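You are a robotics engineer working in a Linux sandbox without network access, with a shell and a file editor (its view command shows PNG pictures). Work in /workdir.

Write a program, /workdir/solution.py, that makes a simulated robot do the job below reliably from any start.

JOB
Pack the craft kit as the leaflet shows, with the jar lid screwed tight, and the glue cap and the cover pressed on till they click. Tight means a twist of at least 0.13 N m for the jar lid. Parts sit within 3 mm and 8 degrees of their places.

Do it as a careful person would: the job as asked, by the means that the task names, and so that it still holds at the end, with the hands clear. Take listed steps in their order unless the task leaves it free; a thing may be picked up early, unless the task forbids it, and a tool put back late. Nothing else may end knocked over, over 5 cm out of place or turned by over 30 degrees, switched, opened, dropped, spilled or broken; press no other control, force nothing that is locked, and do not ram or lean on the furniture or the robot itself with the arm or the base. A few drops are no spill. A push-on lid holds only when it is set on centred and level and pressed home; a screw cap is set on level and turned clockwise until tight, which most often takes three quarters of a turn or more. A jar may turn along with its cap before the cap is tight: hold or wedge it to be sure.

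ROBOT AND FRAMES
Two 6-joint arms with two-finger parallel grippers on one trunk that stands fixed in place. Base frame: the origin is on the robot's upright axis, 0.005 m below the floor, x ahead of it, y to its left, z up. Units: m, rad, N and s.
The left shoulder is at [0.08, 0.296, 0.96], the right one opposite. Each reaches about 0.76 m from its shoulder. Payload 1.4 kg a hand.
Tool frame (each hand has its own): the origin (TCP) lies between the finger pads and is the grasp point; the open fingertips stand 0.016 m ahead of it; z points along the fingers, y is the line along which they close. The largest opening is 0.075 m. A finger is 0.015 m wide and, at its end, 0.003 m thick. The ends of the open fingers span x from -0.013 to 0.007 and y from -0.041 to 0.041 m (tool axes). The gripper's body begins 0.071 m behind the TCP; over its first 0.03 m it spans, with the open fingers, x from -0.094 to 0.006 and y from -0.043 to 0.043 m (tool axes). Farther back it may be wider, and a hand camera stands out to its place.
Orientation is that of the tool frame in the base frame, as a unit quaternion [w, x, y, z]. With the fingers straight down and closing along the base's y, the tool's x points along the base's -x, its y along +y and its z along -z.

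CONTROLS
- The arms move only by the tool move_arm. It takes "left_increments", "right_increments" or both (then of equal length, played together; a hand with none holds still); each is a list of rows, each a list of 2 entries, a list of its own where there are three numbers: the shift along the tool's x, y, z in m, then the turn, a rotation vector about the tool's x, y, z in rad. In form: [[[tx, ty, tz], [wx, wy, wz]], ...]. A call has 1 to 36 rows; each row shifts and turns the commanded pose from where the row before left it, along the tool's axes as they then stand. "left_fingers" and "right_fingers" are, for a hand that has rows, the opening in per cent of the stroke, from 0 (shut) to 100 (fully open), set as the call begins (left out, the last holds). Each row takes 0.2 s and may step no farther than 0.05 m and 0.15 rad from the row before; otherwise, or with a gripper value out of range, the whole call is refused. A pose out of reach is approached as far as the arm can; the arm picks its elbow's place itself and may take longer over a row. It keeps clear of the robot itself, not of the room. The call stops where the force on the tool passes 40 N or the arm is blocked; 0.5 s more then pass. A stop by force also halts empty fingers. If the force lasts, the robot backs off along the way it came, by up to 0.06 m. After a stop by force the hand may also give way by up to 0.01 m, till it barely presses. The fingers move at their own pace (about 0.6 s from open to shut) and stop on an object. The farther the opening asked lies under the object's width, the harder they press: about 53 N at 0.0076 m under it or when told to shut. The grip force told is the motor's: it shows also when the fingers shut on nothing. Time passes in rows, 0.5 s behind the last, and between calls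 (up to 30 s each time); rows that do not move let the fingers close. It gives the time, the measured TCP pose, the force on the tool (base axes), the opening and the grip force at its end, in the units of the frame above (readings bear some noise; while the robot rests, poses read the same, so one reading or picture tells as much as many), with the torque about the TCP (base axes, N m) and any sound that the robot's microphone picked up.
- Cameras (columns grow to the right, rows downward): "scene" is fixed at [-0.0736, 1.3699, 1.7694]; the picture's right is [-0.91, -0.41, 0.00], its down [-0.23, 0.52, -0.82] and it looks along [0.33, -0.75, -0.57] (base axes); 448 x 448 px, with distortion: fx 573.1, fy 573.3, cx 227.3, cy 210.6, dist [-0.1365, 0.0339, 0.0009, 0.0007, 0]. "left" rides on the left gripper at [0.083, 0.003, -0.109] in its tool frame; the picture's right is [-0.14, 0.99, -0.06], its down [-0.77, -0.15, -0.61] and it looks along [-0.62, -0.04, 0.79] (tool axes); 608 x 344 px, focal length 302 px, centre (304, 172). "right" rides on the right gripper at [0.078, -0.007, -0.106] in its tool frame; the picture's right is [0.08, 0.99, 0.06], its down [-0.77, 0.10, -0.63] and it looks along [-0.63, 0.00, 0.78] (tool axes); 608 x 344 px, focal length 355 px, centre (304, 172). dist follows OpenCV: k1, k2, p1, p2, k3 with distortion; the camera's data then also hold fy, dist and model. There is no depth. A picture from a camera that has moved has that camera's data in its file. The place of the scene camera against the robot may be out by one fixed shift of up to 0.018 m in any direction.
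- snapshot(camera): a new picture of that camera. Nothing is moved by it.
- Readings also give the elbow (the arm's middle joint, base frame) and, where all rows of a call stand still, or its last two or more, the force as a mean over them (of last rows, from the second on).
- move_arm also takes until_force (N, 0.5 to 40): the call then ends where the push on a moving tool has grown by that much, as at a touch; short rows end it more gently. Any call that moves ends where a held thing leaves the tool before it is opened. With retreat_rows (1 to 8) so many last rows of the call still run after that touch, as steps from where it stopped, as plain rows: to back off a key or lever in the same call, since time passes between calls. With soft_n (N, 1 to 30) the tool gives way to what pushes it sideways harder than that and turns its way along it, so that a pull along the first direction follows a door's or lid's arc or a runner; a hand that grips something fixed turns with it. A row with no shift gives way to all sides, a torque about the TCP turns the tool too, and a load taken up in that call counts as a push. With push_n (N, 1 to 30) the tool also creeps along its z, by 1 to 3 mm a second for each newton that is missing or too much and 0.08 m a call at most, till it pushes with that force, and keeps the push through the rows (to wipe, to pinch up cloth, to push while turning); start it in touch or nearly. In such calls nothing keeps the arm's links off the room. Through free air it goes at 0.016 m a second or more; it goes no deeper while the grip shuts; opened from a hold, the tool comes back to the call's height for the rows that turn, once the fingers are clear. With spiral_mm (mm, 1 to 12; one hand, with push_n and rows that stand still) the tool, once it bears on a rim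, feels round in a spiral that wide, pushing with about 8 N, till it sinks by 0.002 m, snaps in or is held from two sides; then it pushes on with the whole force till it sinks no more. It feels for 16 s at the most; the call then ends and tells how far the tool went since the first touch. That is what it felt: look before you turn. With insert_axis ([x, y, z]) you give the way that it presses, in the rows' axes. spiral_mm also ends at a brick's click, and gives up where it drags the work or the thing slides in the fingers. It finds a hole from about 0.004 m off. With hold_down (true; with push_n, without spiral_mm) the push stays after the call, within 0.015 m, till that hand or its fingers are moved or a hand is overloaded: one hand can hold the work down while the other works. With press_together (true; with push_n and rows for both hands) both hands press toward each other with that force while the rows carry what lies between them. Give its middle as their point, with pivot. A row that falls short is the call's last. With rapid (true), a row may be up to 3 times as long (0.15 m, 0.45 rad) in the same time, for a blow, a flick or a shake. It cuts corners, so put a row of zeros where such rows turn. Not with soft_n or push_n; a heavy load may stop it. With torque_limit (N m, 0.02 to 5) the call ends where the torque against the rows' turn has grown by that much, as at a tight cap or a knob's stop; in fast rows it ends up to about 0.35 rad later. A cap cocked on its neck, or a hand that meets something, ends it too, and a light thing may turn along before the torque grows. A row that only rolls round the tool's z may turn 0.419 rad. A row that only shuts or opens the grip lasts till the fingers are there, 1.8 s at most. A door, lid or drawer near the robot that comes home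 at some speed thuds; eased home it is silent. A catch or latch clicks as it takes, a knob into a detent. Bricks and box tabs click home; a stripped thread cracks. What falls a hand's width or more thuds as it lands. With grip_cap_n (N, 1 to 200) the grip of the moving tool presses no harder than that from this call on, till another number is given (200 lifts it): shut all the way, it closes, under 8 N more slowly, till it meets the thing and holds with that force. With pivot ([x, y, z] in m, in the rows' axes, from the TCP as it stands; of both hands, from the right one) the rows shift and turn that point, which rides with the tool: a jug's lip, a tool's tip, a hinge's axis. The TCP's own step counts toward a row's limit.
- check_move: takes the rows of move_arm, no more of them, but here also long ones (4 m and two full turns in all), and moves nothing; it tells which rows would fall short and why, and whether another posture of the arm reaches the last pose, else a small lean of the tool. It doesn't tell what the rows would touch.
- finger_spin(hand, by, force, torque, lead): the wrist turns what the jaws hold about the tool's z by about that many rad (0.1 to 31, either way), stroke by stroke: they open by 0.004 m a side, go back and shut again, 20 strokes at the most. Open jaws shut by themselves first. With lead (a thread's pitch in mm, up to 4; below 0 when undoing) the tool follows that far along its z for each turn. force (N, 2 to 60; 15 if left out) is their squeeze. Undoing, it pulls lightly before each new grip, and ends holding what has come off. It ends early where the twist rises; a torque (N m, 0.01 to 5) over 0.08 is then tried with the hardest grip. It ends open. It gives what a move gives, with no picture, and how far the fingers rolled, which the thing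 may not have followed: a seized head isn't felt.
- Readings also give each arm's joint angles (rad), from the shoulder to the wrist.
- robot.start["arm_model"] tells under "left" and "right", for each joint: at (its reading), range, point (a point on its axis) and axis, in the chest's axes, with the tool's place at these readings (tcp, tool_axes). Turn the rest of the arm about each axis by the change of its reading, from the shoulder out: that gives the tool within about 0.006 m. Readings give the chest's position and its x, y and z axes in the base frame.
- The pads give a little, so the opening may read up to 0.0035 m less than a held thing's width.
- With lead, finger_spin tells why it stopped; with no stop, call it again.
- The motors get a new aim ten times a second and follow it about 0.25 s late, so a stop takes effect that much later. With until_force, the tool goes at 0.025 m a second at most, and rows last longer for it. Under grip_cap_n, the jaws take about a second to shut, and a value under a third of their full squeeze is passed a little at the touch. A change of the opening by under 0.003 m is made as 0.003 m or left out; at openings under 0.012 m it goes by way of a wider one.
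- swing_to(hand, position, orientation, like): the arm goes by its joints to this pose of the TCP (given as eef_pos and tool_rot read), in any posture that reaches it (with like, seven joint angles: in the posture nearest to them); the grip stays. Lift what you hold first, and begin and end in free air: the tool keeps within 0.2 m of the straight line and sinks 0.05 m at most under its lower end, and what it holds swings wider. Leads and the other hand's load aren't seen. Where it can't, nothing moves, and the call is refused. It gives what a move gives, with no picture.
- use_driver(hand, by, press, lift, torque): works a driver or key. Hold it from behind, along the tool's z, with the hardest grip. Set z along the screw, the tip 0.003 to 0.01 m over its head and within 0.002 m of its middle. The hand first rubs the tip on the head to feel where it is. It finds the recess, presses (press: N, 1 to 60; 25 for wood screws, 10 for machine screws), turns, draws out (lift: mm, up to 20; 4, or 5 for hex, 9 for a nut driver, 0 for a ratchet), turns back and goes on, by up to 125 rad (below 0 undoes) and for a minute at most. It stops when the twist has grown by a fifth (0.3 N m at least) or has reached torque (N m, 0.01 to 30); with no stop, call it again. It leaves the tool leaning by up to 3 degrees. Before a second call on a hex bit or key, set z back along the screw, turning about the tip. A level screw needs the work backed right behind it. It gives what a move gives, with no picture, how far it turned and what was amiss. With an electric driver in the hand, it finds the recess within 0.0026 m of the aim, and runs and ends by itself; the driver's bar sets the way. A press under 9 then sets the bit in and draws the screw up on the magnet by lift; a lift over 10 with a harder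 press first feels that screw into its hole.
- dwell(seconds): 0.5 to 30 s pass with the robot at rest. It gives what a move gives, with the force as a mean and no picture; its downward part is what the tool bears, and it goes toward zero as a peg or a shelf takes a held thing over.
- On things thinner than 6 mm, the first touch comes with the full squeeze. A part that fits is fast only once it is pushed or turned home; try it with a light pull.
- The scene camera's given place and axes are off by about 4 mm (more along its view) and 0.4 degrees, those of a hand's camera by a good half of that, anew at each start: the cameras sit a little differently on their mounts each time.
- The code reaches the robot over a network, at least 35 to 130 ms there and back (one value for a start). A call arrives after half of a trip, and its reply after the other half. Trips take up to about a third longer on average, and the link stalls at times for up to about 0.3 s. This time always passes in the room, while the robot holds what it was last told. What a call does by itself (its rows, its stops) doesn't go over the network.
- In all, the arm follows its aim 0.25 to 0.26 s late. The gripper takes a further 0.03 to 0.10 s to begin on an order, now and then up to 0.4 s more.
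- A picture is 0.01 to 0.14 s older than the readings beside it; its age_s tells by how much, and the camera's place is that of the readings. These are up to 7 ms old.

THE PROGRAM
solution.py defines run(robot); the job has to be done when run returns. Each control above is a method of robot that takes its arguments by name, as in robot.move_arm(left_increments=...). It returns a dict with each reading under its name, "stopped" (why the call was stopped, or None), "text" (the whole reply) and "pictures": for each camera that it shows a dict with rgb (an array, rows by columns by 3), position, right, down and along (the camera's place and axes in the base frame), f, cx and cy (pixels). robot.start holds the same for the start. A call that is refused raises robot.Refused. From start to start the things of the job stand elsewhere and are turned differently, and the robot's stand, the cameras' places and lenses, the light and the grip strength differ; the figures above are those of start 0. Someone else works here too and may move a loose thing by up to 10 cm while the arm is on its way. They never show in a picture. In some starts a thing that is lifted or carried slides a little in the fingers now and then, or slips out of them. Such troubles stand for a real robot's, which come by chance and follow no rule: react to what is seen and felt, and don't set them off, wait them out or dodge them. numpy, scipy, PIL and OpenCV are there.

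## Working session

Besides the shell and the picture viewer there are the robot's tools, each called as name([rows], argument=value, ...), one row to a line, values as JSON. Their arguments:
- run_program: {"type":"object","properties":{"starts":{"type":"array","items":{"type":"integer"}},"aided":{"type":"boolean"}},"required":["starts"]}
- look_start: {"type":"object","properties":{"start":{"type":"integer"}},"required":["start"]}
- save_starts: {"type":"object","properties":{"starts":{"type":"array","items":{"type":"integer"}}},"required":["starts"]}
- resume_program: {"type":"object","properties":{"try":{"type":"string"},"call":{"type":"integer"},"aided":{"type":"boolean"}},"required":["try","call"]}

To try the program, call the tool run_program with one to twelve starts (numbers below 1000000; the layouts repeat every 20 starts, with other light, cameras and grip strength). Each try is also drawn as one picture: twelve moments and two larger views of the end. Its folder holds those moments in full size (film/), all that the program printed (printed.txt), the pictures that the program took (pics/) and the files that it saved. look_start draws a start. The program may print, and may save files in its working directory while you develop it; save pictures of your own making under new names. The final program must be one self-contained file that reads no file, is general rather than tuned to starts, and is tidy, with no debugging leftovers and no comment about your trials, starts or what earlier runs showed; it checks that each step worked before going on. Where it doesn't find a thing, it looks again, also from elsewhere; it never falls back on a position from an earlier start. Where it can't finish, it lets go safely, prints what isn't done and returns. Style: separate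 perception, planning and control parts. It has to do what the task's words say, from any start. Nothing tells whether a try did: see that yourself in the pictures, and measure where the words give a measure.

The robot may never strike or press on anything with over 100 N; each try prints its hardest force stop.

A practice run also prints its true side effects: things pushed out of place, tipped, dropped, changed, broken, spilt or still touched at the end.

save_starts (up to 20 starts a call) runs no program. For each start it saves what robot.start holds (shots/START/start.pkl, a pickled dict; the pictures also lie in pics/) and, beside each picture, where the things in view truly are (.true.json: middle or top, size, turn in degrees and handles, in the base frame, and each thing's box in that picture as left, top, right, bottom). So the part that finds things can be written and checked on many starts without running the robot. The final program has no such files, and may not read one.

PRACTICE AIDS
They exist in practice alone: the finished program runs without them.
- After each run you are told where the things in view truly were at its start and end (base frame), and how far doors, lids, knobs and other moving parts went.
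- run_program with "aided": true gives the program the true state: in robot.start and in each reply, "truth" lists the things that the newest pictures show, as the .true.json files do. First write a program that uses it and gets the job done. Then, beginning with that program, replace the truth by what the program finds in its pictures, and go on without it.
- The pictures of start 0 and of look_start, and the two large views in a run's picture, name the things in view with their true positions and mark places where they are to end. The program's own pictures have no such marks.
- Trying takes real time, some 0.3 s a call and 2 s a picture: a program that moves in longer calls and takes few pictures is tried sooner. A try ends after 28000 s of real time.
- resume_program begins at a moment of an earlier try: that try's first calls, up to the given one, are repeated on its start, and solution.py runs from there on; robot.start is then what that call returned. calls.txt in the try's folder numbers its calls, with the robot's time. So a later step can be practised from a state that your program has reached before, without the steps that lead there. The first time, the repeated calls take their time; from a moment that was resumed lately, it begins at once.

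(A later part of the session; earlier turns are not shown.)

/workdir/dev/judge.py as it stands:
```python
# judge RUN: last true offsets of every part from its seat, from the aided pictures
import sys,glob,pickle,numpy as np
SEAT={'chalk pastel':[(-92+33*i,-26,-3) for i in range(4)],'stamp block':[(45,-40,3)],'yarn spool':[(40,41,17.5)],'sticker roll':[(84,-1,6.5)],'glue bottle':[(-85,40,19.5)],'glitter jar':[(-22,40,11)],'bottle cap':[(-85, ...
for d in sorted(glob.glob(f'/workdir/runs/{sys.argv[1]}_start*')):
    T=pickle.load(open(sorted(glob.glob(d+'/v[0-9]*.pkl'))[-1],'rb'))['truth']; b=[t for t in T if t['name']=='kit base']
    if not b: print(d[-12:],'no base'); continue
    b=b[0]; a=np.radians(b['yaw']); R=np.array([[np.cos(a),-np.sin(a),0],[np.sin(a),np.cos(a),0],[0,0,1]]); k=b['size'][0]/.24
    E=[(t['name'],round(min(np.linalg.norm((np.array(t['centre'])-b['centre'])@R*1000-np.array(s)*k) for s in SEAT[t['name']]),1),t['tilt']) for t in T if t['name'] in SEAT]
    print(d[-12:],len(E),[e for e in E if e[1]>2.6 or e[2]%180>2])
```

run_program(starts=[251,252,253,254,255,256,257,258,259,260,261,262], aided=true)

```text
start 251: the program ran to its end; ended at 781 s after 519 calls; force stops 0; side effects: none; picture: runs/059_start251/film.png
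truly, at the start (base frame, m): kit base middle [0.492, -0.108, 0.758], turned -96.0 degrees; chalk pastel middle [0.581, 0.106, 0.745], turned -8.0 degrees; chalk pastel middle [0.68, -0.034, 0.745], turned 81.0 degrees; chalk pastel middle [0.409, 0.105, 0.745], turned -175.0 degrees; chalk pastel middle [0.343, -0.44, 0.745], turned 157.0 degrees; glue bottle middle [0.488, 0.13, 0.767], turned 30.0 degrees; glitter jar middle [0.527, -0.304, 0.759], turned 40.0 degrees; yarn spool middle [0.501, 0.228, 0.758], turned 24.0 degrees; sticker roll middle [0.328, -0.007, 0.747], turned 90.0 degrees; stamp block middle [0.336, 0.084, 0.751], turned 148.0 degrees; bottle cap middle [0.618, 0.213, 0.747], turned -84.0 degrees; jar lid middle [0.347, -0.193, 0.743], turned 52.0 degrees; kit cover middle [0.532, -0.473, 0.788], turned 169.0 degrees; venus ball middle [0.408, 0.556, 0.763], turned -89.0 degrees; saturn ball middle [0.484, 0.511, 0.767], turned -90.0 degrees; neptune ball middle [0.423, 0.615, 0.765], turned -95.0 degrees
truly, at the end (base frame, m): kit base middle [0.414, -0.147, 0.758], turned -96.0 degrees; chalk pastel middle [0.399, -0.054, 0.755], turned -96.0 degrees; chalk pastel middle [0.395, -0.087, 0.755], turned 84.0 degrees; chalk pastel middle [0.392, -0.119, 0.755], turned 84.0 degrees; chalk pastel middle [0.388, -0.152, 0.755], turned -96.0 degrees; glue bottle middle [0.464, -0.068, 0.777], turned 8.0 degrees; glitter jar middle [0.456, -0.13, 0.769], turned 17.0 degrees; yarn spool middle [0.45, -0.191, 0.775], turned -11.0 degrees; sticker roll middle [0.403, -0.23, 0.764], turned 14.0 degrees; stamp block middle [0.37, -0.188, 0.761], turned 84.0 degrees; bottle cap middle [0.464, -0.068, 0.803], turned -179.0 degrees; jar lid middle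 [0.456, -0.13, 0.788], turned -49.0 degrees; kit cover middle [0.414, -0.147, 0.793], turned -96.0 degrees; venus ball middle [0.408, 0.556, 0.763], turned -89.0 degrees; saturn ball middle [0.484, 0.511, 0.767], turned -90.0 degrees

start 252: the program ran to its end; ended at 779 s after 524 calls; force stops 0; side effects: none; picture: runs/059_start252/film.png
truly, at the start (base frame, m): kit base middle [0.462, -0.082, 0.768], turned -94.0 degrees; chalk pastel middle [0.323, -0.348, 0.756], turned -103.0 degrees; chalk pastel middle [0.313, -0.595, 0.756], turned 42.0 degrees; chalk pastel middle [0.597, -0.133, 0.756], turned 115.0 degrees; chalk pastel middle [0.474, -0.286, 0.756], turned 84.0 degrees; glue bottle middle [0.611, -0.296, 0.777], turned 109.0 degrees; glitter jar middle [0.337, -0.213, 0.769], turned 169.0 degrees; yarn spool middle [0.304, -0.438, 0.768], turned 131.0 degrees; sticker roll middle [0.613, 0.052, 0.758], turned -138.0 degrees; stamp block middle [0.302, 0.038, 0.761], turned 143.0 degrees; bottle cap middle [0.342, -0.046, 0.758], turned -63.0 degrees; jar lid middle [0.408, 0.195, 0.754], turned 52.0 degrees; kit cover middle [0.496, -0.453, 0.796], turned -110.0 degrees
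truly, at the end (base frame, m): kit base middle [0.379, -0.088, 0.768], turned -106.0 degrees; chalk pastel middle [0.378, 0.001, 0.765], turned -106.0 degrees; chalk pastel middle [0.37, -0.029, 0.765], turned 74.0 degrees; chalk pastel middle [0.362, -0.058, 0.765], turned 73.0 degrees; chalk pastel middle [0.354, -0.088, 0.765], turned 74.0 degrees; glue bottle middle [0.436, -0.023, 0.786], turned 168.0 degrees; glitter jar middle [0.42, -0.079, 0.778], turned 57.0 degrees; yarn spool middle [0.404, -0.135, 0.784], turned -173.0 degrees; sticker roll middle [0.357, -0.164, 0.774], turned -174.0 degrees; stamp block middle [0.332, -0.118, 0.77], turned 164.0 degrees; bottle cap middle [0.436, -0.023, 0.81], turned -70.0 degrees; jar lid middle [0.42, -0.079, 0.796], turned 4.0 degrees; kit cover middle [0.379, -0.088, 0.801], turned 74.0 degrees

start 253: the program ran to its end; ended at 865 s after 595 calls; force stops 0; side effects: none; picture: runs/059_start253/film.png
truly, at the start (base frame, m): kit base middle [0.538, -0.159, 0.767], turned -89.0 degrees; chalk pastel middle [0.374, 0.12, 0.755], turned -151.0 degrees; chalk pastel middle [0.339, 0.187, 0.755], turned 169.0 degrees; chalk pastel middle [0.601, 0.073, 0.755], turned -99.0 degrees; chalk pastel middle [0.271, 0.03, 0.755], turned -94.0 degrees; glue bottle middle [0.499, 0.077, 0.776], turned 171.0 degrees; glitter jar middle [0.669, -0.013, 0.768], turned -9.0 degrees; yarn spool middle [0.219, -0.343, 0.767], turned -147.0 degrees; sticker roll middle [0.366, -0.042, 0.757], turned 152.0 degrees; stamp block middle [0.31, -0.182, 0.761], turned 3.0 degrees; bottle cap middle [0.392, -0.172, 0.757], turned -6.0 degrees; kit cover middle [0.461, -0.484, 0.795], turned -27.0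 degrees; venus ball middle [0.308, 0.426, 0.773], turned -122.0 degrees; saturn ball middle [0.379, 0.384, 0.777], turned -82.0 degrees; neptune ball middle [0.343, 0.524, 0.776], turned -95.0 degrees; jupiter ball middle [0.462, 0.394, 0.783], turned -110.0 degrees
truly, at the end (base frame, m): kit base middle [0.413, -0.176, 0.767], turned -76.0 degrees; chalk pastel middle [0.369, -0.099, 0.764], turned -76.0 degrees; chalk pastel middle [0.377, -0.129, 0.764], turned 104.0 degrees; chalk pastel middle [0.384, -0.159, 0.764], turned -76.0 degrees; chalk pastel middle [0.392, -0.188, 0.764], turned -76.0 degrees; glue bottle middle [0.43, -0.091, 0.785], turned 144.0 degrees; glitter jar middle [0.444, -0.148, 0.777], turned -56.0 degrees; yarn spool middle [0.459, -0.203, 0.783], turned -144.0 degrees; sticker roll middle [0.431, -0.251, 0.773], turned 15.0 degrees; stamp block middle [0.387, -0.226, 0.77], turned 14.0 degrees; bottle cap middle [0.43, -0.091, 0.809], turned 8.0 degrees; jar lid middle [0.444, -0.148, 0.795], turned -57.0 degrees; kit cover middle [0.413, -0.176, 0.8], turned 104.0 degrees; venus ball middle [0.308, 0.426, 0.773], turned -122.0 degrees; saturn ball middle [0.379, 0.384, 0.777], turned -82.0 degrees; jupiter ball middle [0.462, 0.394, 0.783], turned -110.0 degrees
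the fingers missed the yellow chalk

start 254: the program ran to its end; ended at 1213 s after 815 calls; force stops 0; side effects: none; picture: runs/059_start254/film.png
truly, at the start (base frame, m): kit base middle [0.523, 0.056, 0.764], turned -79.0 degrees; chalk pastel middle [0.697, 0.106, 0.751], turned 3.0 degrees; chalk pastel middle [0.486, -0.156, 0.751], turned -30.0 degrees; chalk pastel middle [0.671, 0.267, 0.751], turned 14.0 degrees; chalk pastel middle [0.443, 0.333, 0.751], turned -59.0 degrees; glue bottle middle [0.365, 0.337, 0.773], turned -33.0 degrees; glitter jar middle [0.482, 0.202, 0.765], turned -79.0 degrees; yarn spool middle [0.385, 0.199, 0.764], turned -137.0 degrees; sticker roll middle [0.546, 0.275, 0.753], turned -34.0 degrees; stamp block middle [0.503, -0.348, 0.757], turned -153.0 degrees; bottle cap middle [0.373, 0.103, 0.753], turned -172.0 degrees; jar lid middle [0.713, 0.019, 0.749], turned -48.0 degrees; kit cover middle [0.684, -0.294, 0.793], turned -69.0 degrees; venus ball middle [0.411, 0.642, 0.769], turned -51.0 degrees
truly, at the end (base frame, m): kit base middle [0.423, 0.05, 0.764], turned -74.0 degrees; chalk pastel middle [0.373, 0.129, 0.761], turned 106.0 degrees; chalk pastel middle [0.382, 0.098, 0.761], turned 106.0 degrees; chalk pastel middle [0.391, 0.067, 0.761], turned -74.0 degrees; chalk pastel middle [0.401, 0.036, 0.761], turned -74.0 degrees; glue bottle middle [0.437, 0.141, 0.783], turned -26.0 degrees; glitter jar middle [0.454, 0.082, 0.775], turned -95.0 degrees; yarn spool middle [0.472, 0.023, 0.781], turned -123.0 degrees; sticker roll middle [0.445, -0.029, 0.77], turned -85.0 degrees; stamp block middle [0.398, -0.003, 0.767], turned -164.0 degrees; bottle cap middle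 [0.437, 0.141, 0.808], turned -164.0 degrees; jar lid middle [0.454, 0.082, 0.793], turned -99.0 degrees; kit cover middle [0.423, 0.05, 0.798], turned 106.0 degrees
the orange chalk doesn't go in
the yellow chalk isn't where it was
the yellow chalk doesn't go in
the yellow chalk doesn't go in
the grey chalk has moved

start 255: the program ran to its end; ended at 866 s after 536 calls; force stops 0; side effects: none; picture: runs/059_start255/film.png
truly, at the start (base frame, m): kit base middle [0.473, -0.04, 0.763], turned -86.0 degrees; chalk pastel middle [0.429, 0.267, 0.751], turned 172.0 degrees; chalk pastel middle [0.662, 0.132, 0.751], turned -119.0 degrees; chalk pastel middle [0.586, 0.252, 0.751], turned -133.0 degrees; chalk pastel middle [0.658, 0.336, 0.751], turned -97.0 degrees; glue bottle middle [0.294, -0.264, 0.773], turned 129.0 degrees; glitter jar middle [0.604, 0.084, 0.764], turned 111.0 degrees; yarn spool middle [0.605, -0.008, 0.764], turned -65.0 degrees; sticker roll middle [0.361, 0.267, 0.753], turned 143.0 degrees; stamp block middle [0.295, -0.306, 0.757], turned -86.0 degrees; bottle cap middle [0.524, 0.323, 0.753], turned 45.0 degrees; jar lid middle [0.293, -0.078, 0.749], turned -137.0 degrees; kit cover middle [0.465, -0.301, 0.793], turned 177.0 degrees
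truly, at the end (base frame, m): kit base middle [0.393, 0.021, 0.763], turned -86.0 degrees; chalk pastel middle [0.362, 0.107, 0.76], turned 94.0 degrees; chalk pastel middle [0.364, 0.075, 0.76], turned -86.0 degrees; chalk pastel middle [0.367, 0.043, 0.76], turned -86.0 degrees; chalk pastel middle [0.369, 0.012, 0.76], turned -86.0 degrees; glue bottle middle [0.427, 0.105, 0.782], turned -66.0 degrees; glitter jar middle [0.429, 0.045, 0.774], turned -18.0 degrees; yarn spool middle [0.434, -0.015, 0.78], turned -73.0 degrees; sticker roll middle [0.396, -0.06, 0.77], turned 65.0 degrees; stamp block middle [0.358, -0.026, 0.766], turned 94.0 degrees; bottle cap middle [0.427, 0.105, 0.807], turned 28.0 degrees; jar lid middle [0.429, 0.045, 0.793], turned 14.0 degrees; kit cover middle [0.393, 0.021, 0.798], turned -86.0 degrees
the orange chalk has moved
the cover has moved

start 256: the program ran to its end; ended at 905 s after 586 calls; force stops 0; side effects: none; picture: runs/059_start256/film.png
truly, at the start (base frame, m): kit base middle [0.433, 0.037, 0.769], turned 22.0 degrees; chalk pastel middle [0.276, 0.16, 0.756], turned 115.0 degrees; chalk pastel middle [0.506, 0.187, 0.756], turned 111.0 degrees; chalk pastel middle [0.31, 0.304, 0.756], turned 148.0 degrees; chalk pastel middle [0.386, 0.297, 0.756], turned -127.0 degrees; glue bottle middle [0.312, -0.402, 0.779], turned 168.0 degrees; glitter jar middle [0.648, -0.001, 0.77], turned -127.0 degrees; yarn spool middle [0.323, -0.188, 0.77], turned -83.0 degrees; sticker roll middle [0.578, 0.22, 0.759], turned -164.0 degrees; stamp block middle [0.661, 0.068, 0.762], turned -120.0 degrees; bottle cap middle [0.614, 0.158, 0.759], turned -15.0 degrees; jar lid middle [0.349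, -0.244, 0.754], turned -118.0 degrees; kit cover middle [0.501, -0.268, 0.799], turned 156.0 degrees
truly, at the end (base frame, m): kit base middle [0.379, -0.012, 0.769], turned 21.0 degrees; chalk pastel middle [0.304, -0.067, 0.766], turned 21.0 degrees; chalk pastel middle [0.334, -0.056, 0.766], turned 21.0 degrees; chalk pastel middle [0.365, -0.044, 0.766], turned 21.0 degrees; chalk pastel middle [0.395, -0.032, 0.766], turned -159.0 degrees; glue bottle middle [0.287, -0.004, 0.788], turned -164.0 degrees; glitter jar middle [0.345, 0.018, 0.78], turned 166.0 degrees; yarn spool middle [0.402, 0.039, 0.786], turned -81.0 degrees; sticker roll middle [0.457, 0.016, 0.776], turned 168.0 degrees; stamp block middle [0.435, -0.032, 0.772], turned -69.0 degrees; bottle cap middle [0.287, -0.004, 0.813], turned -94.0 degrees; jar lid middle [0.345, 0.018, 0.799], turned 47.0 degrees; kit cover middle [0.379, -0.012, 0.804], turned -159.0 degrees
the base has moved

start 257: the program ran to its end; ended at 695 s after 464 calls; force stops 0; side effects: none; picture: runs/059_start257/film.png
truly, at the start (base frame, m): kit base middle [0.405, -0.136, 0.763], turned -83.0 degrees; chalk pastel middle [0.211, -0.072, 0.75], turned 46.0 degrees; chalk pastel middle [0.429, 0.109, 0.75], turned 60.0 degrees; chalk pastel middle [0.486, 0.098, 0.75], turned 154.0 degrees; chalk pastel middle [0.537, -0.041, 0.75], turned -38.0 degrees; glue bottle middle [0.231, 0.193, 0.772], turned 124.0 degrees; glitter jar middle [0.318, 0.166, 0.764], turned 92.0 degrees; yarn spool middle [0.207, -0.23, 0.763], turned -139.0 degrees; sticker roll middle [0.379, 0.026, 0.753], turned 156.0 degrees; stamp block middle [0.538, -0.135, 0.756], turned -2.0 degrees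; bottle cap middle [0.252, 0.08, 0.753], turned -135.0 degrees; jar lid middle [0.293, -0.189, 0.749], turned 83.0 degrees; kit cover middle [0.39, -0.448, 0.792], turned -41.0 degrees; venus ball middle [0.295, 0.498, 0.769], turned -98.0 degrees; saturn ball middle [0.375, 0.469, 0.773], turned -101.0 degrees; neptune ball middle [0.353, 0.58, 0.771], turned -150.0 degrees
truly, at the end (base frame, m): kit base middle [0.424, -0.134, 0.763], turned -82.0 degrees; chalk pastel middle [0.387, -0.05, 0.76], turned 98.0 degrees; chalk pastel middle [0.391, -0.082, 0.76], turned 98.0 degrees; chalk pastel middle [0.396, -0.113, 0.76], turned 98.0 degrees; chalk pastel middle [0.4, -0.145, 0.76], turned -82.0 degrees; glue bottle middle [0.45, -0.048, 0.782], turned -123.0 degrees; glitter jar middle [0.459, -0.109, 0.774], turned 3.0 degrees; yarn spool middle [0.467, -0.167, 0.78], turned -73.0 degrees; sticker roll middle [0.434, -0.214, 0.769], turned 38.0 degrees; stamp block middle [0.392, -0.182, 0.766], turned 8.0 degrees; bottle cap middle [0.45, -0.048, 0.806], turned -155.0 degrees; jar lid middle [0.459, -0.109, 0.792], turned -20.0 degrees; kit cover middle [0.424, -0.134, 0.797], turned 98.0 degrees; venus ball middle [0.295, 0.498, 0.769], turned -98.0 degrees; saturn ball middle [0.375, 0.469, 0.773], turned -101.0 degrees

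start 258: the program ran to its end; ended at 1016 s after 613 calls; force stops 0; side effects: none; picture: runs/059_start258/film.png
truly, at the start (base frame, m): kit base middle [0.495, 0.14, 0.764], turned -37.0 degrees; chalk pastel middle [0.691, 0.133, 0.752], turned 119.0 degrees; chalk pastel middle [0.515, -0.231, 0.752], turned -118.0 degrees; chalk pastel middle [0.71, 0.017, 0.752], turned 36.0 degrees; chalk pastel middle [0.546, -0.111, 0.752], turned -164.0 degrees; glue bottle middle [0.352, 0.333, 0.774], turned -147.0 degrees; glitter jar middle [0.401, 0.057, 0.765], turned -148.0 degrees; yarn spool middle [0.456, -0.136, 0.765], turned -21.0 degrees; sticker roll middle [0.276, 0.159, 0.754], turned -147.0 degrees; stamp block middle [0.387, -0.032, 0.758], turned -8.0 degrees; jar lid middle [0.18, 0.225, 0.75], turned -131.0 degrees; kit cover middle [0.747, -0.151, 0.794], turned -171.0 degrees; leaflet middle [0.734, 0.307, 0.872], turned -48.0 degrees
truly, at the end (base frame, m): kit base middle [0.391, 0.025, 0.764], turned -49.0 degrees; chalk pastel middle [0.315, 0.077, 0.761], turned 131.0 degrees; chalk pastel middle [0.336, 0.052, 0.761], turned -49.0 degrees; chalk pastel middle [0.357, 0.028, 0.761], turned 131.0 degrees; chalk pastel middle [0.378, 0.003, 0.761], turned -49.0 degrees; glue bottle middle [0.368, 0.113, 0.783], turned -144.0 degrees; glitter jar middle [0.408, 0.067, 0.775], turned 59.0 degrees; yarn spool middle [0.448, 0.021, 0.782], turned -10.0 degrees; sticker roll middle [0.444, -0.037, 0.771], turned -135.0 degrees; stamp block middle [0.391, -0.034, 0.767], turned -49.0 degrees; bottle cap middle [0.368, 0.113, 0.808], turned -112.0 degrees; jar lid middle [0.408, 0.067, 0.794], turned -13.0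 degrees; kit cover middle [0.391, 0.025, 0.799], turned -49.0 degrees; saturn ball middle [0.099, 0.548, 0.774], turned -52.0 degrees; venus ball middle [0.039, 0.511, 0.77], turned -44.0 degrees
the grey chalk didn't come along

start 259: the program ran to its end; ended at 1277 s after 840 calls; force stops 0; side effects: none; picture: runs/059_start259/film.png
truly, at the start (base frame, m): kit base middle [0.441, 0.102, 0.765], turned -70.0 degrees; chalk pastel middle [0.368, 0.263, 0.752], turned 29.0 degrees; chalk pastel middle [0.416, 0.511, 0.752], turned -107.0 degrees; chalk pastel middle [0.303, -0.129, 0.752], turned -38.0 degrees; chalk pastel middle [0.469, 0.26, 0.752], turned 100.0 degrees; glue bottle middle [0.314, 0.391, 0.774], turned -76.0 degrees; glitter jar middle [0.307, 0.25, 0.766], turned 115.0 degrees; yarn spool middle [0.582, 0.01, 0.765], turned 80.0 degrees; sticker roll middle [0.3, 0.12, 0.754], turned 131.0 degrees; stamp block middle [0.328, -0.333, 0.758], turned -83.0 degrees; bottle cap middle [0.242, 0.428, 0.754], turned -82.0 degrees; jar lid middle [0.441, 0.362, 0.75], turned 143.0 degrees; kit cover middle [0.52, -0.209, 0.794], turned 79.0 degrees
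truly, at the end (base frame, m): kit base middle [0.444, 0.032, 0.765], turned -106.0 degrees; chalk pastel middle [0.445, 0.124, 0.762], turned 74.0 degrees; chalk pastel middle [0.437, 0.093, 0.762], turned -106.0 degrees; chalk pastel middle [0.428, 0.063, 0.762], turned -106.0 degrees; chalk pastel middle [0.419, 0.033, 0.762], turned 74.0 degrees; glue bottle middle [0.314, 0.391, 0.774], turned -76.0 degrees; glitter jar middle [0.307, 0.25, 0.766], turned 115.0 degrees; yarn spool middle [0.472, -0.015, 0.781], turned 62.0 degrees; sticker roll middle [0.42, -0.045, 0.771], turned 45.0 degrees; stamp block middle [0.395, 0.002, 0.767], turned -106.0 degrees; bottle cap middle [0.378, 0.303, 0.754], turned -130.0 degrees; jar lid middle [0.441, 0.362, 0.75], turned 143.0 degrees; kit cover middle [0.457, -0.247, 0.794], turned 18.0 degrees
the hand doesn't get to its place
lost sight of the spool or its seat

start 260: the program ran to its end; ended at 1130 s after 693 calls; force stops 0; side effects: none; picture: runs/059_start260/film.png
truly, at the start (base frame, m): kit base middle [0.588, 0.074, 0.764], turned -92.0 degrees; chalk pastel middle [0.464, 0.04, 0.752], turned -100.0 degrees; chalk pastel middle [0.415, -0.121, 0.752], turned 105.0 degrees; chalk pastel middle [0.414, 0.426, 0.752], turned 3.0 degrees; chalk pastel middle [0.472, 0.243, 0.752], turned -157.0 degrees; glue bottle middle [0.67, 0.228, 0.773], turned 165.0 degrees; glitter jar middle [0.417, 0.175, 0.765], turned -108.0 degrees; yarn spool middle [0.345, 0.202, 0.765], turned -150.0 degrees; sticker roll middle [0.47, -0.014, 0.754], turned 114.0 degrees; stamp block middle [0.578, 0.331, 0.758], turned -127.0 degrees; bottle cap middle [0.363, -0.214, 0.754], turned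 -15.0 degrees; jar lid middle [0.78, -0.135, 0.75], turned 38.0 degrees; kit cover middle [0.546, -0.215, 0.793], turned -65.0 degrees
truly, at the end (base frame, m): kit base middle [0.396, 0.047, 0.764], turned -85.0 degrees; chalk pastel middle [0.364, 0.132, 0.762], turned -85.0 degrees; chalk pastel middle [0.367, 0.1, 0.762], turned -85.0 degrees; chalk pastel middle [0.37, 0.069, 0.762], turned -85.0 degrees; chalk pastel middle [0.373, 0.038, 0.762], turned -85.0 degrees; glue bottle middle [0.427, 0.131, 0.783], turned 138.0 degrees; glitter jar middle [0.433, 0.072, 0.775], turned -137.0 degrees; yarn spool middle [0.438, 0.012, 0.781], turned -173.0 degrees; sticker roll middle [0.403, -0.032, 0.771], turned 91.0 degrees; stamp block middle [0.363, 0.001, 0.767], turned 95.0 degrees; bottle cap middle [0.427, 0.131, 0.807], turned 26.0 degrees; jar lid middle [0.433, 0.072, 0.793], turned 4.0 degrees; kit cover middle [0.396, 0.047, 0.798], turned -85.0 degrees

start 261: the program ran to its end; ended at 1180 s after 798 calls; force stops 0; side effects: none; picture: runs/059_start261/film.png
truly, at the start (base frame, m): kit base middle [0.67, 0.086, 0.75], turned 104.0 degrees; chalk pastel middle [0.457, 0.024, 0.737], turned -156.0 degrees; chalk pastel middle [0.414, -0.068, 0.737], turned -64.0 degrees; chalk pastel middle [0.431, 0.273, 0.737], turned 19.0 degrees; chalk pastel middle [0.641, 0.495, 0.737], turned 26.0 degrees; glue bottle middle [0.596, 0.356, 0.759], turned -99.0 degrees; glitter jar middle [0.58, 0.266, 0.751], turned 36.0 degrees; yarn spool middle [0.401, 0.384, 0.75], turned -160.0 degrees; sticker roll middle [0.504, 0.316, 0.74], turned 36.0 degrees; stamp block middle [0.457, 0.208, 0.743], turned 38.0 degrees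; bottle cap middle [0.442, 0.106, 0.74], turned -85.0 degrees; jar lid middle [0.383, -0.127, 0.736], turned -29.0 degrees; kit cover middle [0.582, -0.214, 0.778], turned 106.0 degrees; venus ball middle [0.447, 0.707, 0.756], turned -97.0 degrees; neptune ball middle [0.412, 0.796, 0.758], turned -117.0 degrees; mercury ball middle [0.52, 0.811, 0.754], turned -83.0 degrees
truly, at the end (base frame, m): kit base middle [0.431, 0.042, 0.75], turned 92.0 degrees; chalk pastel middle [0.458, -0.044, 0.747], turned 92.0 degrees; chalk pastel middle [0.457, -0.012, 0.747], turned -88.0 degrees; chalk pastel middle [0.455, 0.019, 0.747], turned -88.0 degrees; chalk pastel middle [0.454, 0.05, 0.747], turned 92.0 degrees; glue bottle middle [0.396, -0.039, 0.768], turned -148.0 degrees; glitter jar middle [0.394, 0.019, 0.76], turned -76.0 degrees; yarn spool middle [0.391, 0.077, 0.766], turned 141.0 degrees; sticker roll middle [0.429, 0.121, 0.756], turned 19.0 degrees; stamp block middle [0.466, 0.086, 0.753], turned 2.0 degrees; bottle cap middle [0.396, -0.039, 0.792], turned -100.0 degrees; jar lid middle [0.394, 0.019, 0.778], turned -110.0 degrees; kit cover middle [0.431, 0.042, 0.783], turned 92.0 degrees
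the yellow chalk has moved
the hand doesn't get to its place
the hand doesn't get to its place
the yellow chalk doesn't go in
the pink chalk has moved

start 262: the program ran to its end; ended at 982 s after 644 calls; force stops 0; side effects: none; picture: runs/059_start262/film.png
truly, at the start (base frame, m): kit base middle [0.583, -0.236, 0.753], turned -96.0 degrees; chalk pastel middle [0.593, 0.182, 0.741], turned 132.0 degrees; chalk pastel middle [0.376, -0.089, 0.741], turned 176.0 degrees; chalk pastel middle [0.589, 0.271, 0.741], turned -14.0 degrees; chalk pastel middle [0.503, -0.015, 0.741], turned -39.0 degrees; glue bottle middle [0.431, -0.175, 0.762], turned -92.0 degrees; glitter jar middle [0.491, 0.155, 0.754], turned 180.0 degrees; yarn spool middle [0.392, -0.269, 0.754], turned 132.0 degrees; sticker roll middle [0.714, -0.361, 0.743], turned -72.0 degrees; stamp block middle [0.472, 0.047, 0.746], turned 129.0 degrees; bottle cap middle [0.68, -0.081, 0.743], turned 85.0 degrees; jar lid middle [0.415, -0.388, 0.739], turned 176.0 degrees; kit cover middle [0.477, -0.506, 0.782], turned -12.0 degrees; venus ball middle [0.533, 0.451, 0.759], turned -104.0 degrees; neptune ball middle [0.509, 0.583, 0.762], turned -127.0 degrees; saturn ball middle [0.594, 0.457, 0.763], turned -97.0 degrees
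truly, at the end (base frame, m): kit base middle [0.436, -0.297, 0.753], turned -95.0 degrees; chalk pastel middle [0.42, -0.209, 0.75], turned 85.0 degrees; chalk pastel middle [0.417, -0.24, 0.75], turned 85.0 degrees; chalk pastel middle [0.414, -0.271, 0.75], turned -95.0 degrees; chalk pastel middle [0.411, -0.302, 0.75], turned -95.0 degrees; glue bottle middle [0.482, -0.221, 0.772], turned -100.0 degrees; glitter jar middle [0.476, -0.281, 0.764], turned 101.0 degrees; yarn spool middle [0.471, -0.339, 0.77], turned 116.0 degrees; sticker roll middle [0.429, -0.377, 0.759], turned -161.0 degrees; stamp block middle [0.395, -0.337, 0.756], turned 85.0 degrees; bottle cap middle [0.482, -0.221, 0.796], turned 85.0 degrees; jar lid middle [0.476, -0.281, 0.782], turned 9.0 degrees; kit cover middle [0.436, -0.297, 0.787], turned 85.0 degrees; venus ball middle [0.533, 0.451, 0.759], turned -104.0 degrees
the orange chalk has moved
```

```bash
cd /workdir && W=150 dev/summ 059 | head -150; python dev/judge.py 059 | tail -30
```

```text
== 059_start251 moves 21 gauges 49 sunk 13
1364:END [] cpu85
== 059_start252 moves 20 gauges 48 sunk 13
1252:END [] cpu83
== 059_start253 moves 22 gauges 61 sunk 15
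195:SETBACK the fingers missed the yellow chalk
1476:END [] cpu88
== 059_start254 moves 30 gauges 98 sunk 25
362:SETBACK the orange chalk doesn't go in
507:SETBACK the yellow chalk isn't where it was
515: DOUBT yellow chalk False TRUE [-32.2   0.2] z[ 0.2 15.2] tilt0 yaw180.0
735:SETBACK the yellow chalk doesn't go in
976:SETBACK the yellow chalk doesn't go in
1131:SETBACK the grey chalk has moved
2368:END [] cpu123
== 059_start255 moves 23 gauges 52 sunk 13
67:SETBACK the orange chalk has moved
378:SETBACK the cover has moved 0
1323:END [] cpu90
== 059_start256 moves 23 gauges 58 sunk 14
51:SETBACK the base has moved
1477:END [] cpu89
== 059_start257 moves 17 gauges 58 sunk 14
1329:END [] cpu84
== 059_start258 moves 26 gauges 52 sunk 13
410:SETBACK the grey chalk didn't come along 0
1032: DOUBT glue bottle False TRUE [0.3 0.4] z[ 0.2 59.2] tilt0 yaw-91.0
1593:END [] cpu116
== 059_start259 moves 41 gauges 33 sunk 10
614:SETBACK lost sight of the spool or its seat
643:SETBACK the hand doesn't get to its place
1961:END ['glue bottle', 'glitter jar', 'glue cap', 'jar lid', 'cover'] cpu263
== 059_start260 moves 30 gauges 57 sunk 15
1685:END [] cpu126
== 059_start261 moves 29 gauges 94 sunk 22
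324:SETBACK the yellow chalk has moved
481:SETBACK the hand doesn't get to its place
492:SETBACK the hand doesn't get to its place
500: DOUBT yellow chalk False TRUE [-30.6   0.1] z[ 0.5 14.5] tilt0 yaw0.0
675:SETBACK the yellow chalk doesn't go in
929:SETBACK the pink chalk has moved
1875: DOUBT grey chalk False TRUE [ 0.3 -0.2] z[ 0.5 14.5] tilt0 yaw-180.0
2030:END [] cpu111
== 059_start262 moves 27 gauges 47 sunk 13
276:SETBACK the orange chalk has moved
1637:END [] cpu103
059_start251 12 []
059_start252 12 []
059_start253 12 []
059_start254 12 []
059_start255 12 []
059_start256 12 []
059_start257 12 []
059_start258 12 []
059_start259 12 [('glue bottle', np.float64(347.4), 0), ('glitter jar', np.float64(275.3), 0), ('bottle cap', np.float64(244.8), 0), ('jar lid', np.float64(326.5), 0), ('kit cover', np.float64(279.4), 0)]
059_start260 12 []
059_start261 12 []
059_start262 12 []
```

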